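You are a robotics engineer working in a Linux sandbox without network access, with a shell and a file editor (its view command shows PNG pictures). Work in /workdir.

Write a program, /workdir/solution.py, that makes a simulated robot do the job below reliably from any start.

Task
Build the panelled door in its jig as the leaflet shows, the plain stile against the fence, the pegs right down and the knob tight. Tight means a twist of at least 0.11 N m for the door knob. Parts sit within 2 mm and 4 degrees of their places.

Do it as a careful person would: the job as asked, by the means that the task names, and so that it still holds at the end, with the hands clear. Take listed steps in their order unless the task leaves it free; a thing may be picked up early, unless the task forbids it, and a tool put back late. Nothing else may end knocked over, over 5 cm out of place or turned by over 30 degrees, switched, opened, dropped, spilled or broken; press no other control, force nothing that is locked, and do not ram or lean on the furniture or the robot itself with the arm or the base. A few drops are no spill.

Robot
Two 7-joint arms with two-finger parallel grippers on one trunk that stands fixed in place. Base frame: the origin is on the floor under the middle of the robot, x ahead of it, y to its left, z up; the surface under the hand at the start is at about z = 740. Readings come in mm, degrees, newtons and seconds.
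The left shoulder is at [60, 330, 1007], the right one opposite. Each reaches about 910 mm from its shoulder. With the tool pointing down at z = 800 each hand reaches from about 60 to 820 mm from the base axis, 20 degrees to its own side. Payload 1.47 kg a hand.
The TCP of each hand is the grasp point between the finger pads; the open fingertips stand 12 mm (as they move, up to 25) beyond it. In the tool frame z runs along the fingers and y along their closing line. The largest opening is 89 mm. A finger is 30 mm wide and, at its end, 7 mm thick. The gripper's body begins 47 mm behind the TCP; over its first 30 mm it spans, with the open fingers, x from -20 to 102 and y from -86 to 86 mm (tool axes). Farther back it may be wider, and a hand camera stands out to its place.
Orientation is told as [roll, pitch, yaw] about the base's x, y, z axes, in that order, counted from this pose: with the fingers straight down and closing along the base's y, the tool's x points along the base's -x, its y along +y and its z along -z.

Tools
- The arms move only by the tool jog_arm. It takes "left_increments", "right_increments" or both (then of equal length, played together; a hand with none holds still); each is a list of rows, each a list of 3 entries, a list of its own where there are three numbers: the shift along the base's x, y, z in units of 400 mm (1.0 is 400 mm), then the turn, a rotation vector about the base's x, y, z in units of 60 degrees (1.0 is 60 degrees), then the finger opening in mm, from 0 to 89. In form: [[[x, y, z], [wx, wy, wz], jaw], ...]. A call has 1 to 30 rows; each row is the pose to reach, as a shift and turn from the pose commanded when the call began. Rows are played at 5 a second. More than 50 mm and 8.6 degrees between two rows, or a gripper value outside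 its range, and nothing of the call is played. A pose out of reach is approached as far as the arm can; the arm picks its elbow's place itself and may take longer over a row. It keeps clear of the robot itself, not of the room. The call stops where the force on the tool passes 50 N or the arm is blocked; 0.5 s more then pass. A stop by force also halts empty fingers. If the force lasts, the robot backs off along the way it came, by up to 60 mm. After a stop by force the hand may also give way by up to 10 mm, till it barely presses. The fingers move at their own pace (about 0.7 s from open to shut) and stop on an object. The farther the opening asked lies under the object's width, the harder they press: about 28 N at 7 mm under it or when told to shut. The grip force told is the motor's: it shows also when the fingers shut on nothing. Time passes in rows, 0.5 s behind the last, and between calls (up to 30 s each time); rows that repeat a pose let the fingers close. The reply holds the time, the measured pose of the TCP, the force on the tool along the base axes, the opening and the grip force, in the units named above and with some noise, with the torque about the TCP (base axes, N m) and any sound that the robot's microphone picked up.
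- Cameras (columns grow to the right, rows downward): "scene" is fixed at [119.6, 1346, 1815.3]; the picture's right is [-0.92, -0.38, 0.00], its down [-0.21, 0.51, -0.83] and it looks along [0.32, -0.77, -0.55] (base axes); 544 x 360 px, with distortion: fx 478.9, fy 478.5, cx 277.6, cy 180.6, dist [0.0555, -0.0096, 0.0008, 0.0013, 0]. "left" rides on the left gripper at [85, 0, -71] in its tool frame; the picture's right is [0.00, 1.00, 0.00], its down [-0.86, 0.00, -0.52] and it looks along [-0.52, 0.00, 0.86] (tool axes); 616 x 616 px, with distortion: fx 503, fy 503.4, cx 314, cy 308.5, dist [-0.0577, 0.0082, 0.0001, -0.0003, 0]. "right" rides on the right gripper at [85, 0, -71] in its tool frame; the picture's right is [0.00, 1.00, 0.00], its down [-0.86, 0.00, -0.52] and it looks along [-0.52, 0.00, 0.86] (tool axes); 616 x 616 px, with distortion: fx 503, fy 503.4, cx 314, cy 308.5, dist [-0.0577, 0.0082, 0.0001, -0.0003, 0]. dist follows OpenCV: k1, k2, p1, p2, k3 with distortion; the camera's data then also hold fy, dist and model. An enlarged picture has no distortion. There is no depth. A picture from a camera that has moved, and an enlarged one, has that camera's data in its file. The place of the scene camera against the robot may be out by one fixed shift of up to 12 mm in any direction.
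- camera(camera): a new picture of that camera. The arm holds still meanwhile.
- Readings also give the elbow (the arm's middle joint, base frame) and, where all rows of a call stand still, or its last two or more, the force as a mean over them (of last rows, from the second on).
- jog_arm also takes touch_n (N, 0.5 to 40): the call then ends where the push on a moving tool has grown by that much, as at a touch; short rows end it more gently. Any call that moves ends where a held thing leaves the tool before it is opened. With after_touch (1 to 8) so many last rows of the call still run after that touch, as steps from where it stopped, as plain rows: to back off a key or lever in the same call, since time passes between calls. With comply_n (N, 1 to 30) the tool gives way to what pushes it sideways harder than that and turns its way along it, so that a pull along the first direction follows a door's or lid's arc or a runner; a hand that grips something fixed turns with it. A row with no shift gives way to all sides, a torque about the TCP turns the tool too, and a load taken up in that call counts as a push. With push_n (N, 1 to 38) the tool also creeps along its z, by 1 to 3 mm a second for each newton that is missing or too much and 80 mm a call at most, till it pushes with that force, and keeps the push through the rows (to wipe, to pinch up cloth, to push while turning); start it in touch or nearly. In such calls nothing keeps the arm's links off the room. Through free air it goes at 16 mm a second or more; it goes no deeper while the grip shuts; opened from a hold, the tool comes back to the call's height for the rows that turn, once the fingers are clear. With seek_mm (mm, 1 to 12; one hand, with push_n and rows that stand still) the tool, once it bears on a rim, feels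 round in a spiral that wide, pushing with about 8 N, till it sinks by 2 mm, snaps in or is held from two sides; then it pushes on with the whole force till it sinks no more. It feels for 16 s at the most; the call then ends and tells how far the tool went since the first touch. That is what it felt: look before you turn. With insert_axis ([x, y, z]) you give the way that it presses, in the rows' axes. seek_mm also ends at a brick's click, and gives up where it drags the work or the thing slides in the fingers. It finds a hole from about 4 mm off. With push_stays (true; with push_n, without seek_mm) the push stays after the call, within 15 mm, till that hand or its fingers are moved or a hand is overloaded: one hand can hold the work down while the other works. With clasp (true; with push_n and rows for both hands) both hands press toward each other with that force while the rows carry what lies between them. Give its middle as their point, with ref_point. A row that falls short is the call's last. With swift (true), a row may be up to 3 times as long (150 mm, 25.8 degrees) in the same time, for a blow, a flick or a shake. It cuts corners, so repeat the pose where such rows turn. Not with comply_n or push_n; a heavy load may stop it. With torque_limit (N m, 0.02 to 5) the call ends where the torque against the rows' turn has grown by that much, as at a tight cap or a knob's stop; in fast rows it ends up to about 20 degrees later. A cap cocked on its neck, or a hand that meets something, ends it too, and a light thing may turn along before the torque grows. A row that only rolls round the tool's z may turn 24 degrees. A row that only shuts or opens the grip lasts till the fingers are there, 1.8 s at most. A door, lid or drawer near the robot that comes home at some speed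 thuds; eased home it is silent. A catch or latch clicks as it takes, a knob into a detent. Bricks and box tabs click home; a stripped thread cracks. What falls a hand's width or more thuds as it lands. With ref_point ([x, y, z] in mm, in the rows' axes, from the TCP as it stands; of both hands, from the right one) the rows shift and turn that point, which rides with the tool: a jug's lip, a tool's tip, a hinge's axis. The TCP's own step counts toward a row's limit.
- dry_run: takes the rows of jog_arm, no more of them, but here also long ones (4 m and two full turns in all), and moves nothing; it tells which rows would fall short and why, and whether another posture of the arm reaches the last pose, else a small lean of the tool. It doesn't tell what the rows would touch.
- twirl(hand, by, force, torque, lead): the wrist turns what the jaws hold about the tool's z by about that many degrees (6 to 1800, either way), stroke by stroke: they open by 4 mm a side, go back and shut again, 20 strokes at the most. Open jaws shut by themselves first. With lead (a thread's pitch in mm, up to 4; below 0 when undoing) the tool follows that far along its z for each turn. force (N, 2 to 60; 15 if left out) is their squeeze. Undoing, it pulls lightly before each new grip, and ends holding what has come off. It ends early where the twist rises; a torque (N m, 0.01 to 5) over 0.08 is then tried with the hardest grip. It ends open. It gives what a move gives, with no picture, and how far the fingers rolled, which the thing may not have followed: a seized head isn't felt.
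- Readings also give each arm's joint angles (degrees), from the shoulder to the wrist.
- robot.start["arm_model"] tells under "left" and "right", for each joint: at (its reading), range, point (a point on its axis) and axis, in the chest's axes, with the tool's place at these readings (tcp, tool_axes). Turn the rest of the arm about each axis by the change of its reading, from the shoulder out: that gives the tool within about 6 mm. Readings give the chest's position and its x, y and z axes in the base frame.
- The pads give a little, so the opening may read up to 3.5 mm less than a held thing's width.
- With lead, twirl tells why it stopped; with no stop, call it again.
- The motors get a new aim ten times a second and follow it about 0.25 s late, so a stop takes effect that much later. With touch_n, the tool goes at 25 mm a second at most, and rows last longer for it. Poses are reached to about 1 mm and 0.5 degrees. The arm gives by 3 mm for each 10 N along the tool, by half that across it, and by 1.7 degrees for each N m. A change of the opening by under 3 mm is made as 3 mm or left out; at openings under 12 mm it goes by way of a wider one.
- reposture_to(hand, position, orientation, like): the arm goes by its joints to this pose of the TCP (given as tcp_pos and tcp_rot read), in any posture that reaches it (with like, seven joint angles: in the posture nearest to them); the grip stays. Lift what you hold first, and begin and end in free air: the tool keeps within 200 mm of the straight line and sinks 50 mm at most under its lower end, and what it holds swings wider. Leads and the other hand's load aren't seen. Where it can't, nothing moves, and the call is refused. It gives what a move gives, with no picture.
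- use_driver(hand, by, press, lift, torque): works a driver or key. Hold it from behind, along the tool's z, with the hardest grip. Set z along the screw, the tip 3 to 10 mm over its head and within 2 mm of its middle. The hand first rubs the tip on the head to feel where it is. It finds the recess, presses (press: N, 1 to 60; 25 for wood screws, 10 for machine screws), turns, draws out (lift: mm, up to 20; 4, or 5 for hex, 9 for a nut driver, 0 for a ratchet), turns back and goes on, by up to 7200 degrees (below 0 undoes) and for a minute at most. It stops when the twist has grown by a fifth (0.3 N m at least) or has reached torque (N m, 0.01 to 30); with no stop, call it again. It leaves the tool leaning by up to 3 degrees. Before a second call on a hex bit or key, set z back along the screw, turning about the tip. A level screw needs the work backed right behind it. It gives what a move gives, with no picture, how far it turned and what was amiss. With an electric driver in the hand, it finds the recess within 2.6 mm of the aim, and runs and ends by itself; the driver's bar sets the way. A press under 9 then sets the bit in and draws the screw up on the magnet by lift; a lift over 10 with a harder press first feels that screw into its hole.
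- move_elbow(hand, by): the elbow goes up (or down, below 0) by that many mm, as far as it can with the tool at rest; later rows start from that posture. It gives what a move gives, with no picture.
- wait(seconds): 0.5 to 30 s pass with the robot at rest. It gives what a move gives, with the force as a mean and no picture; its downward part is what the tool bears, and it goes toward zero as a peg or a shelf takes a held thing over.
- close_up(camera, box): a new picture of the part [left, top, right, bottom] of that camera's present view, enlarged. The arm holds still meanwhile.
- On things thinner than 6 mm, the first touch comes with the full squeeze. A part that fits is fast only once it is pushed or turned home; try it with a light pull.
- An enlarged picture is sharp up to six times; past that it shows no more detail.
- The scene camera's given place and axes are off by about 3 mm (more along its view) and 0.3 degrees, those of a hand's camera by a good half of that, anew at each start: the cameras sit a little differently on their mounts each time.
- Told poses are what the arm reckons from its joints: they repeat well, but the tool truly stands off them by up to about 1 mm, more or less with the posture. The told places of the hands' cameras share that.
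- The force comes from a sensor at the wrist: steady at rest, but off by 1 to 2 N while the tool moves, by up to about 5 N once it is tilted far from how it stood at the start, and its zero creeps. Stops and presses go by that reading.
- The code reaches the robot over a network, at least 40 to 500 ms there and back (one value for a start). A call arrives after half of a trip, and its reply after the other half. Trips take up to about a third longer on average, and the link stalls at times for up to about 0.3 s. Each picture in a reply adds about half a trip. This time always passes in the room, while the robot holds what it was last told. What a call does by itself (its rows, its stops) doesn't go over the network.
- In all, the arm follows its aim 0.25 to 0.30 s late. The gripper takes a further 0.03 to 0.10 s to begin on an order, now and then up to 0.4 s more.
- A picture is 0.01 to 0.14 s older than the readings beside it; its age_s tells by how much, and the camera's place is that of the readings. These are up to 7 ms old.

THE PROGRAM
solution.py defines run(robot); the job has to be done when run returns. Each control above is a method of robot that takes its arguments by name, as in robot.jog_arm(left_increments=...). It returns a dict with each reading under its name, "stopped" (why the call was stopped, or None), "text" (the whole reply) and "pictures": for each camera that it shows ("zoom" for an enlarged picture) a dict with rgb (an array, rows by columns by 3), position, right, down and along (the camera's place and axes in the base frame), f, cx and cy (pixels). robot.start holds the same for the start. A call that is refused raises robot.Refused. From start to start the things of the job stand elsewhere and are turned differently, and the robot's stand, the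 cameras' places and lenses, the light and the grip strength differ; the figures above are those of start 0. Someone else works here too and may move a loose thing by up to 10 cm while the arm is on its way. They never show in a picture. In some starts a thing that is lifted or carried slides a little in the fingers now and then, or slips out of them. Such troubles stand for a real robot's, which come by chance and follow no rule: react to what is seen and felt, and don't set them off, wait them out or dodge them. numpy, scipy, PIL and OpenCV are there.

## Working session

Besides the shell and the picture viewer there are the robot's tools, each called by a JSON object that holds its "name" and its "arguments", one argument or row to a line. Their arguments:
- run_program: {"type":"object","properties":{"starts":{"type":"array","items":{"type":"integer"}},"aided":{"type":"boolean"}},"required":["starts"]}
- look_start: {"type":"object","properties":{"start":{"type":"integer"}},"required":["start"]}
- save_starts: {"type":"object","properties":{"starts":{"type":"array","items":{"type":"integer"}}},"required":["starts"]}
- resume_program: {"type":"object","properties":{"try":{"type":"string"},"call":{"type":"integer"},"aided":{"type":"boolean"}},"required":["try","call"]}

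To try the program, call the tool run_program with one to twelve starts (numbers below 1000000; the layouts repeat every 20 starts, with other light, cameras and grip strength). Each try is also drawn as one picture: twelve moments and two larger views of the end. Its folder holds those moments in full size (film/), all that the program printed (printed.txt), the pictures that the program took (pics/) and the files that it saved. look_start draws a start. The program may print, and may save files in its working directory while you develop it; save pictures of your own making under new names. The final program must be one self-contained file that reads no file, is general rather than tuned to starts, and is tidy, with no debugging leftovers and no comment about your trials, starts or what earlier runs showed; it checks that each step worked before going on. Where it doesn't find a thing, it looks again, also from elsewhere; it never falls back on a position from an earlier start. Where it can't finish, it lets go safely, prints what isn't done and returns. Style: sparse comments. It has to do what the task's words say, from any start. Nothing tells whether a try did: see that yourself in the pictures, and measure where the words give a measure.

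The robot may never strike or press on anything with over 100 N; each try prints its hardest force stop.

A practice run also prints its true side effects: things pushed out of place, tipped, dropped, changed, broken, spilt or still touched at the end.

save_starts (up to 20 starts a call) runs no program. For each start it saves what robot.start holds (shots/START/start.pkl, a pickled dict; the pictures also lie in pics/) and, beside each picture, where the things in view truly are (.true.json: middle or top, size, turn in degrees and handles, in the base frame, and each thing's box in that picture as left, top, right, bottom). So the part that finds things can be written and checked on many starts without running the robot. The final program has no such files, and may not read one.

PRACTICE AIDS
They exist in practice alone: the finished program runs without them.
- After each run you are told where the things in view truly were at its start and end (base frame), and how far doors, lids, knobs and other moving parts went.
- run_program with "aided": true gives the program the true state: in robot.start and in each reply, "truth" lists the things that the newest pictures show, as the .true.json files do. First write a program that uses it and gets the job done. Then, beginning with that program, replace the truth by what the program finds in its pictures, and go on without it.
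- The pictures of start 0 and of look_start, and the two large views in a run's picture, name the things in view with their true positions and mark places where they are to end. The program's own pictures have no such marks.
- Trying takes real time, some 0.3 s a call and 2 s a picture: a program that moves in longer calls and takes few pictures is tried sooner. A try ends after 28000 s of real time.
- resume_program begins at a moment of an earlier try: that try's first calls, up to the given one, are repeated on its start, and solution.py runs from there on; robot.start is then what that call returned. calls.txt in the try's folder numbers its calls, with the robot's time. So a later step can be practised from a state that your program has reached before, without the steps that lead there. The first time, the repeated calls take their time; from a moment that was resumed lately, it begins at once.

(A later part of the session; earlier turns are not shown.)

```bash
cd /workdir; cat dev/s0_head.py dev/s1_shapes.py dev/s2_vision.py
```

```text
"""Builds the panelled door in its jig, in the leaflet's order.

Lengths are in mm, angles in degrees. A hand's frame has its origin at the TCP, x away from its
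camera, y along the closing line and z up the fingers. A part's frame has its origin in the
middle of its underside, x along it, and its groove (if it has just one) toward -y.
"""
import functools
import itertools
import math
from collections import Counter, namedtuple

import cv2
import numpy as np
from scipy.ndimage import gaussian_filter1d
from scipy.optimize import linprog
from scipy.spatial.transform import Rotation

TABLE = 740.0
UP = np.array([0.0, 0.0, 1.0])


class Trouble(Exception):
    """A step went wrong in a way that a fresh look and another try may mend."""


class GiveUp(Exception):
    """The job cannot be finished."""


def vec(*values):
    return np.array(values, float)


def unit(v):
    return v / (np.linalg.norm(v, axis=-1, keepdims=True) + 1e-9)


def wrap(angle, period=360.0):
    return (angle + period / 2) % period - period / 2


def turn(yaw=0.0, pitch=0.0, roll=0.0):
    return Rotation.from_euler('xyz', [roll, pitch, yaw], degrees=True).as_matrix()


def spin(rotvec):
    return Rotation.from_rotvec(rotvec, degrees=True).as_matrix()


def rotvec(matrix):
    return Rotation.from_matrix(matrix).as_rotvec(degrees=True)


class Pose:
    def __init__(self, p=(0, 0, 0), R=None):
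        self.p = np.array(p, float)
        self.R = np.eye(3) if R is None else np.array(R, float)

    def __call__(self, points):
        return np.asarray(points, float) @ self.R.T + self.p

    def __mul__(self, other):
        return Pose(self(other.p), self.R @ other.R)

    def inv(self):
        return Pose(-self.p @ self.R, self.R.T)

    def local(self, points):
        return (np.asarray(points, float) - self.p) @ self.R

    def shifted(self, d):
        return Pose(self.p + d, self.R)

    def raised(self, dz):
        return self.shifted(dz * UP)

    def at_height(self, z):
        return self.raised(z - self.p[2])

    @property
    def yaw(self):
        return math.degrees(math.atan2(-self.R[0, 1], self.R[1, 1]))

    @property
    def tilt(self):
        return math.degrees(math.acos(max(-1.0, min(self.R[2, 2], 1.0))))

    def __repr__(self):
        return '(%.1f, %.1f, %.1f | yaw %.1f, tilt %.1f)' % (*self.p, self.yaw, self.tilt)


def flat(x, y, z, yaw=0.0):
    return Pose((x, y, z), turn(yaw))


OPEN = 89.0
LENS = vec(-85.0, 0.0, 70.6)
LENS_TILT = 31.2
CAMERA = Pose(LENS, turn(0, -LENS_TILT) @ np.array([[0, 1, 0], [1, 0, 0], [0, 0, -1.0]]))


def tip_depth(gap):
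    """How far the fingertips stand beyond the TCP; they swing on 55 mm links."""
    return np.sqrt(55.0 ** 2 - (35.5 - (OPEN - gap) / 2) ** 2) - 29.9


# ---------------------------------------------------------------- shapes

HOLE = 5.25
BOARD = 12.0
STUD = vec(0, 2, 18)
# The knob stands this high on the start of its thread, and its axis leans this far when it lies on its side.
THREAD = 6.0
KNOB_LEAN = 72.0
KNOB_POSTURES = [turn(), turn(0, 180)] + [turn(yaw, KNOB_LEAN) for yaw in range(0, 360, 30)]


class Shape:
    """A thing's material and its boxes (x0, x1, y0, y1, z0, z1)."""

    def __init__(self, stuff, boxes):
        self.stuff = stuff
        self.boxes = np.array(boxes, float).reshape(-1, 3, 2)
        self.low, self.high = self.boxes[:, :, 0].min(0), self.boxes[:, :, 1].max(0)

    def contains(self, points):
        points = np.asarray(points)[..., None, :]
        return ((self.boxes[:, :, 0] < points) & (points < self.boxes[:, :, 1])).all(-1).any(-1)


class Flat(Shape):
    """With points on its main face, and along the upper edges of its first boxes and holes."""

    def __init__(self, stuff, boxes, holes=(), edged=None, pitch=3.0):
        super().__init__(stuff, boxes)
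        self.holes = holes
        rows = []
        for box in self.boxes[:edged]:
            for axis, end in itertools.product((0, 1), (0, 1)):
                low, high = box[1 - axis]
                out = np.eye(3)[axis] * (2 * end - 1)
                for s in np.linspace(low + 2.5, high - 2.5, int((high - low - 5) / pitch) + 2):
                    point = vec(s, s, box[2, 1])
                    point[axis] = box[axis, end]
                    if not (self.contains(point + 0.3 * (out - UP)) or self.contains(point + 0.3 * (UP - out))):
                        rows.append((*point, *out, box[2, 1] - box[2, 0]))
        for x, y, z in holes:
            for a in np.arange(16) * np.pi / 8:
                radial = vec(np.cos(a), np.sin(a), 0)
                rows.append((*(vec(x, y, z) + HOLE * radial), *-radial, 0.0))
        rows = np.array(rows)
        self.points, self.normals, self.drops = rows[:, :3], rows[:, 3:6], rows[:, 6]
        (x0, x1), (y0, y1), (_, top) = self.boxes[0]
        xs, ys = (np.linspace(a + 6, b - 6, 11 if b - a > 100 else 3) for a, b in ((x0, x1), (y0, y1)))
        self.face = np.array(list(itertools.product(xs, ys, [top])))
        self.skin = np.array([(x, y, box[2, 0]) for box in self.boxes
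                              for x in np.linspace(*box[0] + (2, -2), 25) for y in np.linspace(*box[1] + (2, -2), 5)])


class OnEdge(Flat):
    """A flat part on its narrow side. The points on its face keep out of the dark groove."""

    def __init__(self, shape):
        super().__init__(shape.stuff, [(*shape.boxes[0, 0], -9, 9, 0, np.ptp(shape.boxes[0, 1]))])
        self.face[:, 1] = np.resize((-6, 6, 6, -6, -6, 6), len(self.face))


class Turned(Shape):
    """A body of revolution about z, in convex pieces of (height, radius) rings."""

    def __init__(self, stuff, pieces, boxes, face):
        super().__init__(stuff, boxes)
        self.face = np.array(face, float)
        a = np.arange(32) * np.pi / 16
        self.pieces = [np.vstack([np.c_[r * np.cos(a), r * np.sin(a), z + 0 * a] for z, r in piece])
                       for piece in pieces]
        self.skin = np.vstack(self.pieces + [piece[:-32] + f * (piece[32:] - piece[:-32])
                                             for piece in self.pieces for f in np.arange(1, 6) / 6])


STILE = Flat('oak', [(-130, 130, -18, 18, 0, 18)], [(-109, -5, 18), (109, -5, 18)])
SHAPES = {
    'plain stile': STILE,
    'knob stile': STILE,
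    'upturned stile': STILE,
    'rail': Flat('oak', [(-61.8, 61.8, -20, 20, 0, 18), (-88.6, 88.6, -13, 11, 6, 12), (-68, 68, 11, 20, 6, 12)],
                  [(-75, -1, 12), (75, -1, 12)]),
    'muntin': Flat('oak', [(-89.5, 89.5, -16, 16, 0, 18), (-95.7, 95.7, -9, 9, 6, 12)]),
    'panel': Flat('pine', [(-96, 96, -29, 29, 6.5, 11), (-89.5, 89.5, -22.5, 22.5, 0, 11.5),
                            (-82, 82, -15, 15, 0, 16)], edged=1),
    'rack': Flat('beech', [(-82, 82, -20, 20, 0, 16)]),
    # The jig's origin is on the board, in the middle of the fence's inner face; x points to the fence.
    'jig': Flat('beech', [(0, 22, -155, 155, 0, 9), (-26, 0, 131, 155, 0, 9), (-26, 0, -155, -131, 0, 9),
                          (-36, -26, 133, 155, 0, 9), (-36, -26, -155, -133, 0, 9),
                          (-248, 22, -155, 155, -BOARD, 0)], edged=3),
    # The leaflet leans back from its lower edge, in whose middle its origin lies.
    'leaflet': Flat('paper', [(h / 2, 195, -212, 212, h, h + 30) for h in range(0, 270, 30)], edged=1),
    'stud': Turned('steel', [[(0.5, 2.8), (11, 2.8), (12, 2.2)]], [(-3, 3, -3, 3, 0, 12)], [(0, 0, z) for z in (3, 6, 9)]),
    'peg': Turned('walnut', [[(0, 3), (3, 5), (37, 5), (40, 3)]], [(-5, 5, -5, 5, 0, 40)],
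                  [(0, 0, z) for z in range(3, 39, 3)]),
    'knob': Turned('walnut', [[(10, 7.25), (16.5, 15), (23, 15), (26.5, 9.5), (27, 2)], [(0, 10), (2, 10), (6, 7.25)],
                              [(6, 7.25), (10, 7.25)]], [(-14, 14, -14, 14, 14, 27), (-10, 10, -10, 10, 0, 14)],
                   list(itertools.product((-7, 0, 7), (-7, 0, 7), (20,)))),
}
ON_EDGE = {kind + ' on edge': kind for kind in ('plain stile', 'knob stile', 'rail', 'muntin')}
SHAPES.update({name: OnEdge(SHAPES[kind]) for name, kind in ON_EDGE.items()})
FALLEN = {**ON_EDGE, 'upturned stile': 'knob stile'}
PARTS = {'plain stile': 1, 'rail': 2, 'panel': 2, 'muntin': 1, 'knob stile': 1, 'peg': 4, 'knob': 1}


class Thing:
    def __init__(self, kind, pose, fit=0.0):
        self.kind, self.pose, self.fit = kind, pose, fit
        self.shape = SHAPES[kind]
        self.built = False

    @property
    def part(self):
        return FALLEN.get(self.kind, self.kind)

    @property
    def middle(self):
        return self.pose((self.shape.low + self.shape.high) / 2)

    @property
    def round(self):
        return isinstance(self.shape, Turned)

    @property
    def lying(self):
        return self.round and self.pose.tilt > 20

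    def moved(self, middle, R=None):
        """A copy with its middle at that point."""
        R = self.pose.R if R is None else R
        return Thing(self.kind, Pose(middle - R @ self.pose.local(self.middle), R))

    def __repr__(self):
        return '%s %r' % (self.kind, self.pose)


def corners(box):
    return np.array(list(itertools.product(*box)))


def finger_boxes(gap):
    """Each finger's plate, rib and links, in the hand's frame."""
    tip, inner = -tip_depth(gap), gap / 2
    boxes = []
    for side in (1, -1):
        for half, thick, z0, z1 in ((16, 7.5, 0, 40), (8, 13.5, 8, 40), (14, 19, 38, 48), (8, 33, 48, 58)):
            boxes.append([(-half, half), sorted((side * inner, side * (inner + thick))), (tip + z0, tip + z1)])
    return np.array(boxes, float)


def hidden(eye, points, things):
    """Which points have one of the things between themselves and the eye."""
    covered = np.zeros(len(points), bool)
    for thing in things:
        start, end = thing.pose.local(eye), thing.pose.local(points)
        ray = end - start
        ray[np.abs(ray) < 1e-6] = 1e-6
        for box in thing.shape.boxes:
            a, b = (box[:, 0] + 0.2 - start) / ray, (box[:, 1] - 0.2 - start) / ray
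            covered |= np.maximum(np.minimum(a, b).max(1), 0) < np.minimum(np.maximum(a, b).min(1), 1)
    return covered


# ---------------------------------------------------------------- pictures and edge fitting

# log(R/G), log(G) and log(B/G), counted from the bench top's.
TINTS = {'bench': [(0, 0, 0)], 'oak': [(0.50, 0.2, -0.25)], 'pine': [(0.33, 0.6, -0.02)],
         'beech': [(0.43, 0.35, -0.09)], 'walnut': [(0.55, -0.55, -0.03), (0.61, -1.05, -0.16)],
         'board': [(0.38, -0.35, 0.09)], 'paper': [(0.21, 0.65, 0.2)], 'steel': [(0.25, 0.3, 0.1)]}
TINT_SPREAD = vec(0.09, 0.36, 0.09)


def likeness(tint, stuff):
    """Near 1 where the tint is that of this material."""
    misfit = np.min([(((tint - one) / TINT_SPREAD) ** 2).sum(-1) for one in TINTS[stuff]], 0)
    return (1 / (1 + (misfit / 3.5) ** 3)).astype(np.float32)


class View:
    """One picture of a hand's camera. mount corrects the told place of the camera."""

    def __init__(self, picture, hand_pose, gap, mount=None, green=(-0.19, 4.7, -0.25)):
        self.image = np.asarray(picture['rgb'], np.float32)
        logs = np.log(cv2.GaussianBlur(self.image, (0, 0), 0.8) + 8)
        tint = logs - logs[..., 1:2] * (1, 0, 1)
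        bench = (tint[..., 0] < -0.04) & (tint[..., 2] < -0.06) & (tint[..., 0] + tint[..., 2] < -0.28)
        self.green = np.median(tint[bench], 0) if bench.mean() > 0.08 else green
        self.tint = (tint - self.green).astype(np.float32)
        self.size = vec(*self.image.shape[1::-1])
        self.focal = vec(picture['f'], picture.get('fy', picture['f']))
        self.centre = vec(picture['cx'], picture['cy'])
        self.dist = np.array(picture['dist'], float) if 'dist' in picture else np.zeros(5)
        self.hand, self.gap = hand_pose, gap
        self.told = hand_pose * CAMERA
        self.correct(mount or Pose())

    def correct(self, mount):
        self.camera = self.told * mount
        self.eye = self.camera.p
        self.fingers = np.zeros(self.image.shape[:2], np.uint8)
        for box in finger_boxes(self.gap):
            hull = cv2.convexHull(self.project(self.hand(corners(box))).round().astype(np.int32))
            cv2.fillConvexPoly(self.fingers, hull, 1)
        self.fingers = cv2.dilate(self.fingers, np.ones((13, 13), np.uint8))

    def project(self, points):
        q = self.camera.local(points)
        xy = np.clip(q[..., :2] / np.maximum(q[..., 2:], 1.0), -1.6, 1.6)
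        x, y = xy[..., 0], xy[..., 1]
        k1, k2, p1, p2, k3 = self.dist
        r2 = x * x + y * y
        gain = 1 + r2 * (k1 + r2 * (k2 + r2 * k3))
        bent = np.stack([x * gain + 2 * p1 * x * y + p2 * (r2 + 2 * x * x),
                         y * gain + p1 * (r2 + 2 * y * y) + 2 * p2 * x * y], -1)
        return bent * self.focal + self.centre

    def on_plane(self, pixels, z):
        plain = ((np.asarray(pixels, float) - self.centre) / self.focal).reshape(-1, 1, 2)
        xy = cv2.undistortPoints(plain, np.eye(3), self.dist).reshape(-1, 2)
        rays = np.c_[xy, np.ones(len(xy))] @ self.camera.R.T
        return self.eye + rays * ((z - self.eye[2]) / np.minimum(rays[:, 2], -1e-3))[:, None]

    def shows(self, pixels, border=4):
        inside = ((pixels > border) & (pixels < self.size - 1 - border)).all(-1)
        u, v = np.moveaxis(np.clip(pixels, 0, self.size - 1).astype(int), -1, 0)
        return inside & (self.fingers[v, u] == 0)

    def sample(self, pixels, image=None):
        image = self.image if image is None else image
        grid = np.atleast_3d(pixels).astype(np.float32) if pixels.ndim == 3 else pixels[:, None].astype(np.float32)
        values = cv2.remap(image, grid[..., 0], grid[..., 1], cv2.INTER_LINEAR, borderMode=cv2.BORDER_REPLICATE)
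        return values if pixels.ndim == 3 else values[:, 0]

    def scale(self, point):
        """Pixels to the millimetre at that point."""
        return self.focal[0] / max(self.camera.local(point)[2], 20.0)

    def find_edges(self, pixels, normals, span, inner, shaded=False):
        """Along each normal, the offset to the clearest step away from the inner colour, and its height."""
        steps = np.arange(-np.ceil(span) - 3, np.ceil(span) + 3.1, 0.5)
        along = normals[:, ::-1] * (1, -1)
        lines = pixels[:, None] + steps[None, :, None] * normals[:, None]
        profile = sum(self.sample(lines + t * along[:, None]) for t in (-1.5, -0.5, 0.5, 1.5)) / 4
        if shaded:
            profile *= np.clip(np.linalg.norm(inner) / (np.linalg.norm(profile, axis=-1, keepdims=True) + 1), 1, 3.5)
        slope = gaussian_filter1d(profile, 1.6, axis=1, order=1, mode='nearest') * 2
        beyond = profile[:, np.minimum(np.arange(len(steps)) + 5, len(steps) - 1)]
        before = profile[:, np.maximum(np.arange(len(steps)) - 5, 0)]
        away = unit(beyond - inner)
        # Light changes the inner colour's brightness but hardly its hue.
        unlike = np.linalg.norm(unit(before) - unit(inner), axis=-1)
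        response = np.maximum((slope * away).sum(-1), 0) / (1 + (unlike / 0.2) ** 2)
        best = (response * np.exp(-0.4 * (steps / span) ** 2) * (np.abs(steps) <= span)).argmax(1)
        rows = np.arange(len(pixels))
        signal = (slope * unit(beyond - before)[rows, best][:, None]).sum(-1)
        for _ in range(2):
            best = np.clip(best, 2, len(steps) - 3)
            best = best + np.stack([signal[rows, best + k] for k in (-1, 0, 1)]).argmax(0) - 1
        a, b, c = (signal[rows, best + k] for k in (-1, 0, 1))
        offset = steps[best] + 0.5 * np.clip((a - c) / np.minimum(2 * (a - 2 * b + c), -1e-6), -1, 1)
        contrast = np.where((b >= a) & (b >= c), response[rows, best], 0)
        return offset, contrast / (np.linalg.norm(before[rows, best], axis=-1) + 60)


def outline(view, thing, others, fine):
    """The thing's visible edge points in the room, with their pixels and outward normals."""
    shape, pose = thing.shape, thing.pose
    if thing.round:
        hulls = []
        for piece in shape.pieces:
            ring = pose(piece)
            ring = ring[cv2.convexHull(view.project(ring).astype(np.float32), returnPoints=False)[:, 0]]
            hulls.append((ring, view.project(ring)))
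        points, normals = [], []
        for ring, flat_ring in hulls:
            sides = np.roll(flat_ring, -1, 0) - flat_ring
            run = np.r_[0, np.cumsum(np.linalg.norm(sides, axis=1))]
            spots = np.linspace(0, run[-1], int(run[-1] / view.scale(pose.p) / 1.6) + 4, endpoint=False) + 1e-3
            i = np.searchsorted(run, spots) - 1
            f = ((spots - run[i]) / (run[i + 1] - run[i]))[:, None]
            for point, normal in zip(ring[i] * (1 - f) + np.roll(ring, -1, 0)[i] * f, unit(sides[i])[:, ::-1] * (1, -1)):
                probe = tuple(view.project(point) + 2 * normal)
                if all(cv2.pointPolygonTest(h.astype(np.float32), probe, False) < 0 for _, h in hulls):
                    points.append(point)
                    normals.append(normal)
        points, normals = np.array(points), np.array(normals)
        pixels = view.project(points)
        keep = ~hidden(view.eye, points, others)
    else:
        points, out = pose(shape.points), shape.normals @ pose.R.T
        pixels = view.project(points)
        along = unit(view.project(points + 0.5 * np.cross(pose.R[:, 2], out)) - pixels)
        normals = along[:, ::-1] * (1, -1)
        normals *= np.sign(((view.project(points + 0.5 * out) - pixels) * normals).sum(1))[:, None]
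        flank = ((view.project(points - shape.drops[:, None] * pose.R[:, 2]) - pixels) * normals).sum(1)
        flank /= view.scale(pose.p)
        # A narrow strip of side face beyond an edge would be taken for the edge.
        keep = (flank < 0.25) | (fine & (flank > 3.0))
        probes = points - 0.6 * out + 0.4 * pose.R[:, 2]
        keep &= ~hidden(view.eye, probes, others + [thing])
        for other in others:
            keep &= ~other.shape.contains(other.pose.local(points + 2 * out - 1.5 * pose.R[:, 2]))
    keep &= view.shows(pixels) & view.shows(pixels + 4 * normals)
    return points[keep], pixels[keep], normals[keep]


def solve(rows, offsets, weights, prior, drift, width):
    """Robust least squares for a step, with a prior that pulls the drift back to zero."""
    step = np.zeros(rows.shape[1])
    for softness in (3, 2, 1.4, 1, 1):
        w = weights / (1 + ((offsets - rows @ step) / (softness * width)) ** 2) ** 2
        normal = (rows * w[:, None]).T @ rows + np.diag(prior ** -2.0)
        step = np.linalg.solve(normal, rows.T @ (w * offsets) - drift / prior ** 2)
    return step


def sensitivity(view, points, normals, pivot):
    """How far each edge pixel moves along its normal for a shift (mm) or a turn (degrees) about pivot."""
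    base = view.project(points)
    shift = np.stack([((view.project(points + 0.1 * e) - base) * normals).sum(1) * 10 for e in np.eye(3)], 1)
    return np.c_[shift, np.radians(np.cross(points - pivot, shift))]


# How far a fit may move a thing: three shifts and three turns.
FAST = 1e-4
LEVEL = vec(30, 30, FAST, FAST, FAST, 20)
SHIFT = vec(30, 30, FAST, FAST, FAST, FAST)
LEANING = vec(30, 30, 1.0, 1.0, 1.0, 20)


def refine(thing, view, others=(), prior=None, spans=(5, 3, 1.6, 1.0, 1.0), frame=np.eye(3)):
    """A copy of the thing, fitted to the view's edges. Its fit is the share of its edges and colour that is there."""
    others = [t for t in others if t is not thing]
    thing = Thing(thing.kind, thing.pose)
    if prior is None and thing.round:
        prior = SHIFT if abs(thing.pose.R[2, 2]) > 0.9 else LEVEL
    elif prior is None:
        prior = LEVEL if thing.pose.tilt < 0.5 else LEANING
    drift = np.zeros(6)
    for span in spans:
        points, pixels, normals = outline(view, thing, others, span < 1.5)
        if len(points) < 8:
            return thing
        pivot, scale = thing.middle, view.scale(points.mean(0))
        inner = np.median(view.sample(pixels - 0.7 * (min(span, 4) * scale + 2) * normals), 0)
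        offsets, contrast = view.find_edges(pixels, normals, max(span * scale, 1.5), inner, thing.shape.stuff == 'walnut')
        rows = sensitivity(view, points, normals, pivot) / scale
        rows, offsets = np.c_[rows[:, :3] @ frame, rows[:, 3:] @ frame], offsets / scale
        weights = np.clip((contrast * (1.4 if thing.round else 1) - 0.015) / 0.05, 0, 1)
        width = max(0.32 if thing.round else 0.25, 0.4 / scale)
        step = solve(rows, offsets, weights * 0.2 / width ** 2, prior, drift, width + max(span - 1.2, 0) / 3)
        drift += step
        R = spin(frame @ step[3:])
        thing.pose = Pose(pivot + frame @ step[:3] + R @ (thing.pose.p - pivot), R @ thing.pose.R)
    found = (weights > 0.15) & (np.abs(offsets - rows @ step) < 2.2 * width)
    # An edge that has other wood close below it often does not show, so its lack counts for less.
    faint = hidden(view.eye, view.on_plane(pixels + 2 * scale * normals, points[:, 2] - 10), others) & (not thing.round)
    face = thing.pose(thing.shape.face)
    face = face[in_sight(view, face, others)]
    if len(face):
        colour = likeness(view.sample(view.project(face), view.tint), thing.shape.stuff).mean()
        thing.fit = np.average(found, weights=np.where(faint & ~found, 0.2, 1)) * min(1.0, colour + 0.25)
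    if thing.kind == 'knob' and unit(thing.pose.local(view.eye))[2] < -0.6:
        thing.fit *= 1.25 if shows_bore(view, thing) else 0.6
    return thing


def shows_bore(view, knob):
    """Whether the dark hole shows in the middle of the knob's foot."""
    middle, rim = (view.sample(view.project(knob.pose([radius * turn(angle)[:, 0] for angle in range(0, 360, 45)]))).sum(1)
                   for radius in (1.5, 6.5))
    return middle.min() < 0.55 * np.median(rim)


def in_sight(view, points, things=()):
    return view.shows(view.project(points)) & ~hidden(view.eye, points + 0.4 * UP, things)


def share_in_view(view, thing, others=()):
    points = thing.pose(thing.shape.face if thing.round else thing.shape.points)
    return in_sight(view, points, [t for t in others if t.kind != 'rack']).mean()


# The open left-hand finger's outline as its camera sees it: ends of straight edges, in the hand's frame.
FINGER_EDGES = np.array([[(-14.76, 47.6, -10.81), (-14.76, 50.8, -10.81)], [(-9, 44.63, -10.88), (10, 44.63, -10.88)],
                         [(14.9, 44.63, -6), (14.9, 44.63, 14)], [(-15.76, 51.58, -7), (-15.76, 51.58, 2)]])


def finger_outline(view):
    f = np.linspace(0, 1, 12)[:, None]
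    points, normals = [], []
    for side in (1, -1):
        centre = view.project(view.hand(vec(0, 48 * side, 5)))
        for a, b in FINGER_EDGES * (1, side, 1):
            line = view.hand(a * (1 - f) + b * f)
            pixels = view.project(line)
            normal = unit(pixels[-1] - pixels[0])[::-1] * (1, -1)
            points.append(line)
            normals.append(np.tile(normal * np.sign((pixels[5] - centre) @ normal), (len(f), 1)))
    return np.vstack(points), np.vstack(normals)


def find_mount(views):
    """How the camera truly sits against its told place, from where it sees its own open fingers."""
    drift = np.zeros(6)
    for view in views:
        view.correct(Pose())
    for span in (16, 10, 5, 2.5, 2):
        rows, offsets, weights = [], [], []
        for view in views:
            points, normals = finger_outline(view)
            pixels = view.project(points)
            inner = np.median(view.sample(pixels - (span + 2) * normals), 0)
            offset, contrast = view.find_edges(pixels, normals, span, inner)
            row = -sensitivity(view, points, normals, view.eye)
            rows.append(np.c_[row[:, :3] @ view.told.R, row[:, 3:] @ view.told.R])
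            offsets.append(offset)
            weights.append(np.clip((contrast - 0.02) / 0.08, 0, 1))
        rows, offsets, weights = map(np.concatenate, (rows, offsets, weights))
        step = solve(rows, offsets, weights * 0.3 / len(views), vec(1.2, 1.2, 1.2, 0.08, 0.08, 0.08), drift, span / 3)
        drift += step
        for view in views:
            view.correct(Pose(drift[:3], spin(drift[3:])))
    return Pose(drift[:3], spin(drift[3:]))
```

```bash
cd /workdir; cat dev/s2b_find.py
```

```text
# ---------------------------------------------------------------- finding things

class Mosaic:
    """The views laid together as seen from straight above, true for what lies at height z."""
    CORNER, CELL, SIZE = vec(160, -800), 2.0, (450, 800)

    def __init__(self, views, z):
        self.z = z
        cells = np.moveaxis(np.indices(self.SIZE), 0, -1)
        grid = np.dstack([self.CORNER + self.CELL * cells, np.full(self.SIZE, z)])
        nearest = np.full(self.SIZE, np.inf)
        layers = np.zeros((*self.SIZE, 9), np.float32)
        for view in views:
            pixels = view.project(grid)
            tint = view.sample(pixels, view.tint)
            slopes = [cv2.Sobel(tint, -1, *d) * vec(1, 0.5, 1) / 4 for d in ((0, 1), (1, 0))]
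            distance = np.where(view.shows(pixels), np.linalg.norm(grid - view.eye, axis=-1), np.inf)
            layers[distance < nearest] = np.dstack([tint, *slopes])[distance < nearest]
            nearest = np.minimum(nearest, distance)
        self.seen, self.tint = np.isfinite(nearest), layers[..., :3]
        self.edges = []
        for a in np.arange(12) * np.pi / 12:
            step = np.linalg.norm(layers[..., 3:6] * np.cos(a) + layers[..., 6:] * np.sin(a), axis=-1)
            self.edges.append(cv2.GaussianBlur(cv2.dilate(np.clip(step / 0.2 - 0.25, 0, 1), None), (3, 3), 0))
        self.edges = np.array(self.edges)
        green = cv2.erode(((likeness(self.tint, 'bench') > 0.5) & self.seen).astype(np.uint8), np.ones((7, 7)))
        self.bench = np.ones(self.SIZE, np.uint8)
        if green.any():
            self.bench = cv2.fillConvexPoly(green * 0, cv2.convexHull(cv2.findNonZero(green)), 1)
            self.bench = cv2.dilate(self.bench, np.ones((7, 7)))

    def cells(self, points):
        cells = np.rint((points[..., :2] - self.CORNER) / self.CELL).astype(int)
        return np.clip(cells[..., 0], 0, self.SIZE[0] - 1), np.clip(cells[..., 1], 0, self.SIZE[1] - 1)

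    def places(self, mask):
        return self.CORNER + self.CELL * np.argwhere(mask)

    def match(self, kind, count):
        """The best places for a flat shape by its colour and outline: (score, x, y, yaw)."""
        shape = SHAPES[kind]
        colour = likeness(self.tint, shape.stuff) * self.seen
        solid = cv2.morphologyEx((colour > 0.3).astype(np.uint8), cv2.MORPH_CLOSE, np.ones((9, 9)))
        depth = cv2.distanceTransform(solid, cv2.DIST_L2, 3) * self.CELL
        spots = self.places(depth > np.ptp(shape.boxes[0, :2], axis=1).min() / 2 - 5)
        centre = shape.face.mean(0)
        sides = []
        for normal in ((1, 0, 0), (-1, 0, 0), (0, 1, 0), (0, -1, 0)):
            points = shape.points[(shape.normals @ normal > 0.99) & (shape.drops > 0)]
            sides.append((points[np.linspace(0, len(points) - 1, 12).astype(int)] - centre, 90 * abs(normal[1])))
        found = []
        for yaw in np.arange(0, 360 if kind == 'jig' else 180, 1.5):
            R = turn(yaw)
            face = ((shape.face - centre) @ R.T)[:, :2]
            good = spots[sum(solid[self.cells(spots + corner)] for corner in face[[0, 2, -3, -1]]) > 2]
            inside = colour[self.cells(good[:, None] + face)].mean(1)
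            good = good[inside > 0.55]
            if not len(good):
                continue
            edge = np.array([self.edges[int(round((yaw + facing) / 15)) % 12]
                             [self.cells(good[:, None] + (points @ R.T)[:, :2])].mean(1) for points, facing in sides])
            score = np.minimum(inside[inside > 0.55] + 0.15, 1) * edge.mean(0)
            found += [(score[i], *(good[i] - (R @ centre)[:2]), yaw) for i in np.argsort(-score)[:40]]
        best = []
        for one in sorted(found, reverse=True):
            if len(best) < count and all(np.hypot(one[1] - b[1], one[2] - b[2]) > 20 for b in best):
                best.append(one)
        return best


def best_view(views, thing):
    return max(views, key=lambda view: share_in_view(view, thing) - np.linalg.norm(view.eye - thing.middle) / 2000)


def find_jig(views):
    for _, x, y, yaw in Mosaic(views, TABLE + BOARD + 9).match('jig', 2):
        jig = Thing('jig', flat(x, y, TABLE + BOARD, yaw))
        jig = refine(jig, best_view(views, jig))
        if jig.fit > 0.6:
            return jig
    return None


def find_leaflet(views):
    """The leaflet, by the long lower edge of the largest white patch on the bench."""
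    mosaic = Mosaic(views, TABLE)
    paper = ((likeness(mosaic.tint, 'paper') > 0.5) & mosaic.seen & (mosaic.bench > 0)).astype(np.uint8)
    paper = cv2.morphologyEx(cv2.morphologyEx(paper, cv2.MORPH_CLOSE, np.ones((5, 5))), cv2.MORPH_OPEN, np.ones((3, 3)))
    patches = cv2.findContours(paper, cv2.RETR_EXTERNAL, cv2.CHAIN_APPROX_NONE)[0]
    if not patches:
        return None
    hull = cv2.approxPolyDP(cv2.convexHull(max(patches, key=len)), 2.5, True)[:, 0, ::-1]
    hull = mosaic.CORNER + mosaic.CELL * hull
    for a, b in sorted(zip(hull, np.roll(hull, -1, 0)), key=lambda ends: (ends[0] + ends[1])[0]):
        if 385 < np.linalg.norm(b - a) < 450:
            return Thing('leaflet', flat(*(a + b) / 2, TABLE, wrap(np.degrees(np.arctan2(*(a - b)[::-1])) + 90, 180)))
    return None


def support(things, points):
    """For each point, the height of the highest surface over or under it."""
    heights = np.full(len(points), TABLE)
    for thing in things:
        if isinstance(thing.shape, Flat) and thing.kind != 'leaflet':
            local = thing.pose.local(np.c_[points[:, :2], np.full(len(points), thing.middle[2])])
            for box in thing.shape.boxes:
                over = ((box[:2, 0] < local[:, :2]) & (local[:, :2] < box[:2, 1])).all(1)
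                heights[over] = np.maximum(heights[over], thing.pose(local[over] * (1, 1, 0) + box[2, 1] * UP)[:, 2])
    return heights


def settle(thing, things):
    """A copy of the thing, sunk and tipped onto what lies under it."""
    skin = thing.pose(thing.shape.skin)
    heights = support(things, skin)
    skin -= thing.middle
    if np.ptp(heights) < 0.5:
        return thing.moved(vec(*thing.middle[:2], heights[0] - skin[:, 2].min()))
    z, a, b = linprog((1, 0, 0), -np.c_[np.ones(len(skin)), skin[:, :2]], skin[:, 2] - heights,
                      bounds=[(None, None), (-0.55, 0.55), (-0.55, 0.55)]).x
    return thing.moved(vec(*thing.middle[:2], z), spin(np.degrees(np.arctan([b, -a, 0]))) @ thing.pose.R)


def resting(thing, things):
    """The poses that a flat part may have here: level on one of the surfaces, or leaning across them."""
    heights = support(things, thing.pose(thing.shape.skin))
    levels = {round(z, 1) for z in heights if np.mean(np.abs(heights - z) < 0.5) > 0.4}
    return [thing.pose.at_height(z) for z in levels] + ([settle(thing, things).pose] if np.ptp(heights) > 2 else [])


def lodge(thing, view, pixel, things):
    """Where a round thing that shows at this pixel comes to rest. It slides off an edge that it barely reaches."""
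    rest = thing.moved(vec(0, 0, TABLE + BOARD + 25))
    shifts = [(0, 0, 0)] + [(0, 2, 0), (0, -2, 0), (0, 0, 4.5), (0, 0, -4.5)] * thing.lying
    for _ in range(3):
        middle = view.on_plane(pixel, rest.middle[2])[0]
        rest = min((settle(thing.moved(middle + thing.pose.R @ shift), things) for shift in shifts),
                   key=lambda one: round(one.middle[2], 1))
        if abs(rest.middle[2] - middle[2]) < 1:
            break
    x, y, _ = rest.pose.R[:, 2]
    heading = np.degrees(np.arctan2(y, x)) if np.hypot(x, y) > 0.02 else 0.0
    return rest.moved(view.on_plane(pixel, rest.middle[2])[0], turn(heading, rest.pose.tilt))


def overlap(a, b, slack=(1, 1, 3)):
    """The share of a's face that lies within b."""
    points = b.pose.local(a.pose(a.shape.face))
    return ((points > b.shape.low - slack) & (points < b.shape.high + slack)).all(1).mean()


def has_stud(view, stile):
    around = stile.pose([(x, 2 + y, z) for x in (-1.5, 0, 1.5) for y in (-1.5, 0, 1.5) for z in (23, 26, 29)])
    tint = view.sample(view.project(around), view.tint)
    wood = np.median(view.sample(view.project(stile.pose(stile.shape.face)), view.tint), 0)
    return np.percentile((tint - wood) @ (-1, 0, 1), 75) > 0.2


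def stud_side(view, stile):
    """The side (1 or -1 along its y) on which the stud of a stile on edge stands out."""
    def contrast(side):
        points = stile.pose([[(x, side * y, 18) for y in (14, 16, 18)] for x in (-9, 0, 9)])
        before, middle, after = view.sample(view.project(points), view.tint).mean(1) * (1, 0.4, 1)
        # On the side away from the camera it may be hidden.
        return min(np.linalg.norm(middle - before), np.linalg.norm(middle - after)) + 0.08 * (side * stile.pose.local(view.eye)[1] < 0)

    return max((1, -1), key=contrast)


def find_flat(views, kinds, known, height=18, piled=False):
    """The flat things of these kinds that the views show, best first; with piled, also those right on top of known ones."""
    mosaic = Mosaic(views, TABLE + height)
    found = []
    for kind in {'plain stile' if kind == 'knob stile' else kind for kind in kinds}:
        for score, x, y, yaw in mosaic.match(kind, 6 + len(known)):
            guess = Thing(kind, flat(x, y, mosaic.z - SHAPES[kind].face[0, 2], yaw))
            under = [t for t in known if t.kind in PARTS and overlap(guess, t, (8, 8, 30)) > 0.85]
            if score < 0.55 or any(not piled or t.shape is guess.shape for t in under):
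                continue
            view, tries = best_view(views, guess), []
            for pose in resting(guess, known):
                # What lies higher or lower than the mosaic's plane shows off its place there.
                top = pose(guess.shape.face.mean(0))
                pose = pose.shifted(view.on_plane(view.project(vec(x, y, mosaic.z)), top[2])[0] - top)
                tries += [refine(Thing(kind, pose * flat(0, 0, 0, half)), view, known)
                          for half in ((0, 180) if guess.shape.holes else (0,))]
            thing = max(tries, key=lambda t: t.fit + 0.1 * (t.pose.tilt < 0.5))
            if kind == 'plain stile' and has_stud(view, thing):
                thing.kind = 'knob stile'
            thing.fit *= score
            found.append(thing)
    return best_apart([t for t in found if t.kind in kinds], known)


def find_on_edge(views, kinds, known):
    names = [name for name, kind in ON_EDGE.items() if kind in kinds]
    return [thing for thing in find_flat(views, names, known, 38) if thing.fit > 0.7 and thing.pose.tilt < 5] if names else []


def fit_upturned(view, middle, yaw, known):
    """The knob stile upside down, leaning on its stud and on one or the other of its long edges."""
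    fits = []
    for half, roll in itertools.product((0, 180), (34, -41)):
        guess = Thing('upturned stile', Pose(R=turn(yaw + half, 0, roll))).moved(middle)
        ground = np.median(support(known, guess.pose(STILE.skin)))
        guess.pose = guess.pose.raised(ground - lowest(guess.pose, STILE.boxes))
        fits.append(refine(guess, view, known, LEVEL))
    return max(fits, key=lambda thing: thing.fit)


def find_upturned(views, known):
    guesses = [Thing('knob stile', flat(x, y, TABLE, yaw))
               for score, x, y, yaw in Mosaic(views, TABLE + 18).match('knob stile', 4) if score > 0.55]
    found = [fit_upturned(best_view(views, guess), guess.middle, guess.pose.yaw, known) for guess in guesses]
    return [thing for thing in found if thing.fit > 0.67]


def find_at_fence(views, jig, known):
    """The plain stile, if it lies against the fence, where its outline merges with the jig's."""
    guess = Thing('plain stile', jig.pose * flat(STILE.low[1], 0, 0, -90))
    stile = refine(guess, best_view(views, guess), known)
    return [stile] if stile.fit > 0.7 else []


def best_apart(found, known):
    kept = []
    for thing in sorted(found, key=lambda t: -t.fit):
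        if thing.fit > 0.45 and all(overlap(thing, other) < 0.5 for other in kept + known if other.part in PARTS):
            kept.append(thing)
    return kept


def seated(things):
    """Pegs and knob as they would stand in the rack, in the built stiles' holes and on the stud."""
    guesses = []
    for thing in things:
        if thing.kind == 'rack':
            guesses += [Thing('peg', flat(*thing.pose(vec(x, 0, 4)))) for x in (-60, -20, 20, 60)]
        if thing.built and 'stile' in thing.kind:
            guesses += [Thing('peg', flat(*thing.pose(vec(x, y, 0)))) for x, y, _ in thing.shape.holes]
        if thing.built and thing.kind == 'knob stile':
            guesses.append(Thing('knob', flat(*thing.pose(STUD + THREAD * UP))))
    return guesses


def dark_patches(view, bench):
    """The middle pixel, breadth, length and heading of each small patch of walnut on the bench."""
    mask = likeness(view.tint, 'walnut') > np.maximum(likeness(view.tint, 'board'), 0.6)
    mask = cv2.morphologyEx(mask.astype(np.uint8), cv2.MORPH_OPEN, np.ones((3, 3)))
    for patch in cv2.findContours(mask * (1 - view.fingers), cv2.RETR_EXTERNAL, cv2.CHAIN_APPROX_NONE)[0]:
        centre, size, angle = cv2.minAreaRect(view.on_plane(patch[:, 0], TABLE + 15)[:, :2].astype(np.float32))
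        if 5 < min(size) < 42 and max(size) < 60 and bench.bench[bench.cells(vec(*centre))]:
            yield view.project(vec(*centre, TABLE + 15)), min(size), max(size), angle + 90 * (size[1] > size[0])


def find_again(view, thing, known):
    """A peg or the knob in a close view; the knob may be another way up than it seemed from afar."""
    guesses = [settle(Thing('knob', Pose(R=R)).moved(thing.middle), known) for R in KNOB_POSTURES if thing.kind == 'knob']
    return [refine(guess, view, known) for guess in guesses] + find_turned([view], [thing.kind], known)


def find_turned(views, kinds, known):
    """Pegs and knob, standing or lying: dark patches that keep their place and outline in every view."""
    guesses, bench = seated(known), Mosaic(views, TABLE)
    taken = [thing for thing in known if thing.round]
    for view in views:
        for pixel, breadth, length, heading in dark_patches(view, bench):
            if any(np.linalg.norm(view.project(thing.middle) - pixel) < 8 * view.scale(thing.middle) for thing in taken):
                continue
            kind, turns = ('knob', KNOB_POSTURES) if breadth > 19 else ('peg', [turn()] + [turn(heading, 90)] * (length > 25))
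            for guess in [lodge(Thing(kind, Pose(R=R)), view, pixel, known) for R in turns if kind in kinds]:
                if not any(other.kind == kind and np.linalg.norm(other.pose([(0, 0, 0), (0, 0, 20)])
                                                                 - guess.pose([(0, 0, 0), (0, 0, 20)])) < 4 for other in guesses):
                    guesses.append(guess)
    found = []
    for guess in guesses:
        shown = sorted((view for view in views if share_in_view(view, guess) > 0.99),
                       key=lambda view: np.linalg.norm(view.eye - guess.middle))
        thing = refine(guess, shown[0], known, spans=(4, 2, 1, 1)) if guess.kind in kinds and shown else guess
        if thing.fit > 0.3:
            fits = [thing] + [refine(thing, view, known, spans=(4, 2, 1, 1)) for view in shown[1:3]]
            thing.fit = np.mean([t.fit * (np.linalg.norm(t.middle - thing.middle) < 6) for t in fits]) * (1 - 0.1 * thing.lying)
            found.append(thing)
    return best_apart(found, taken)
```

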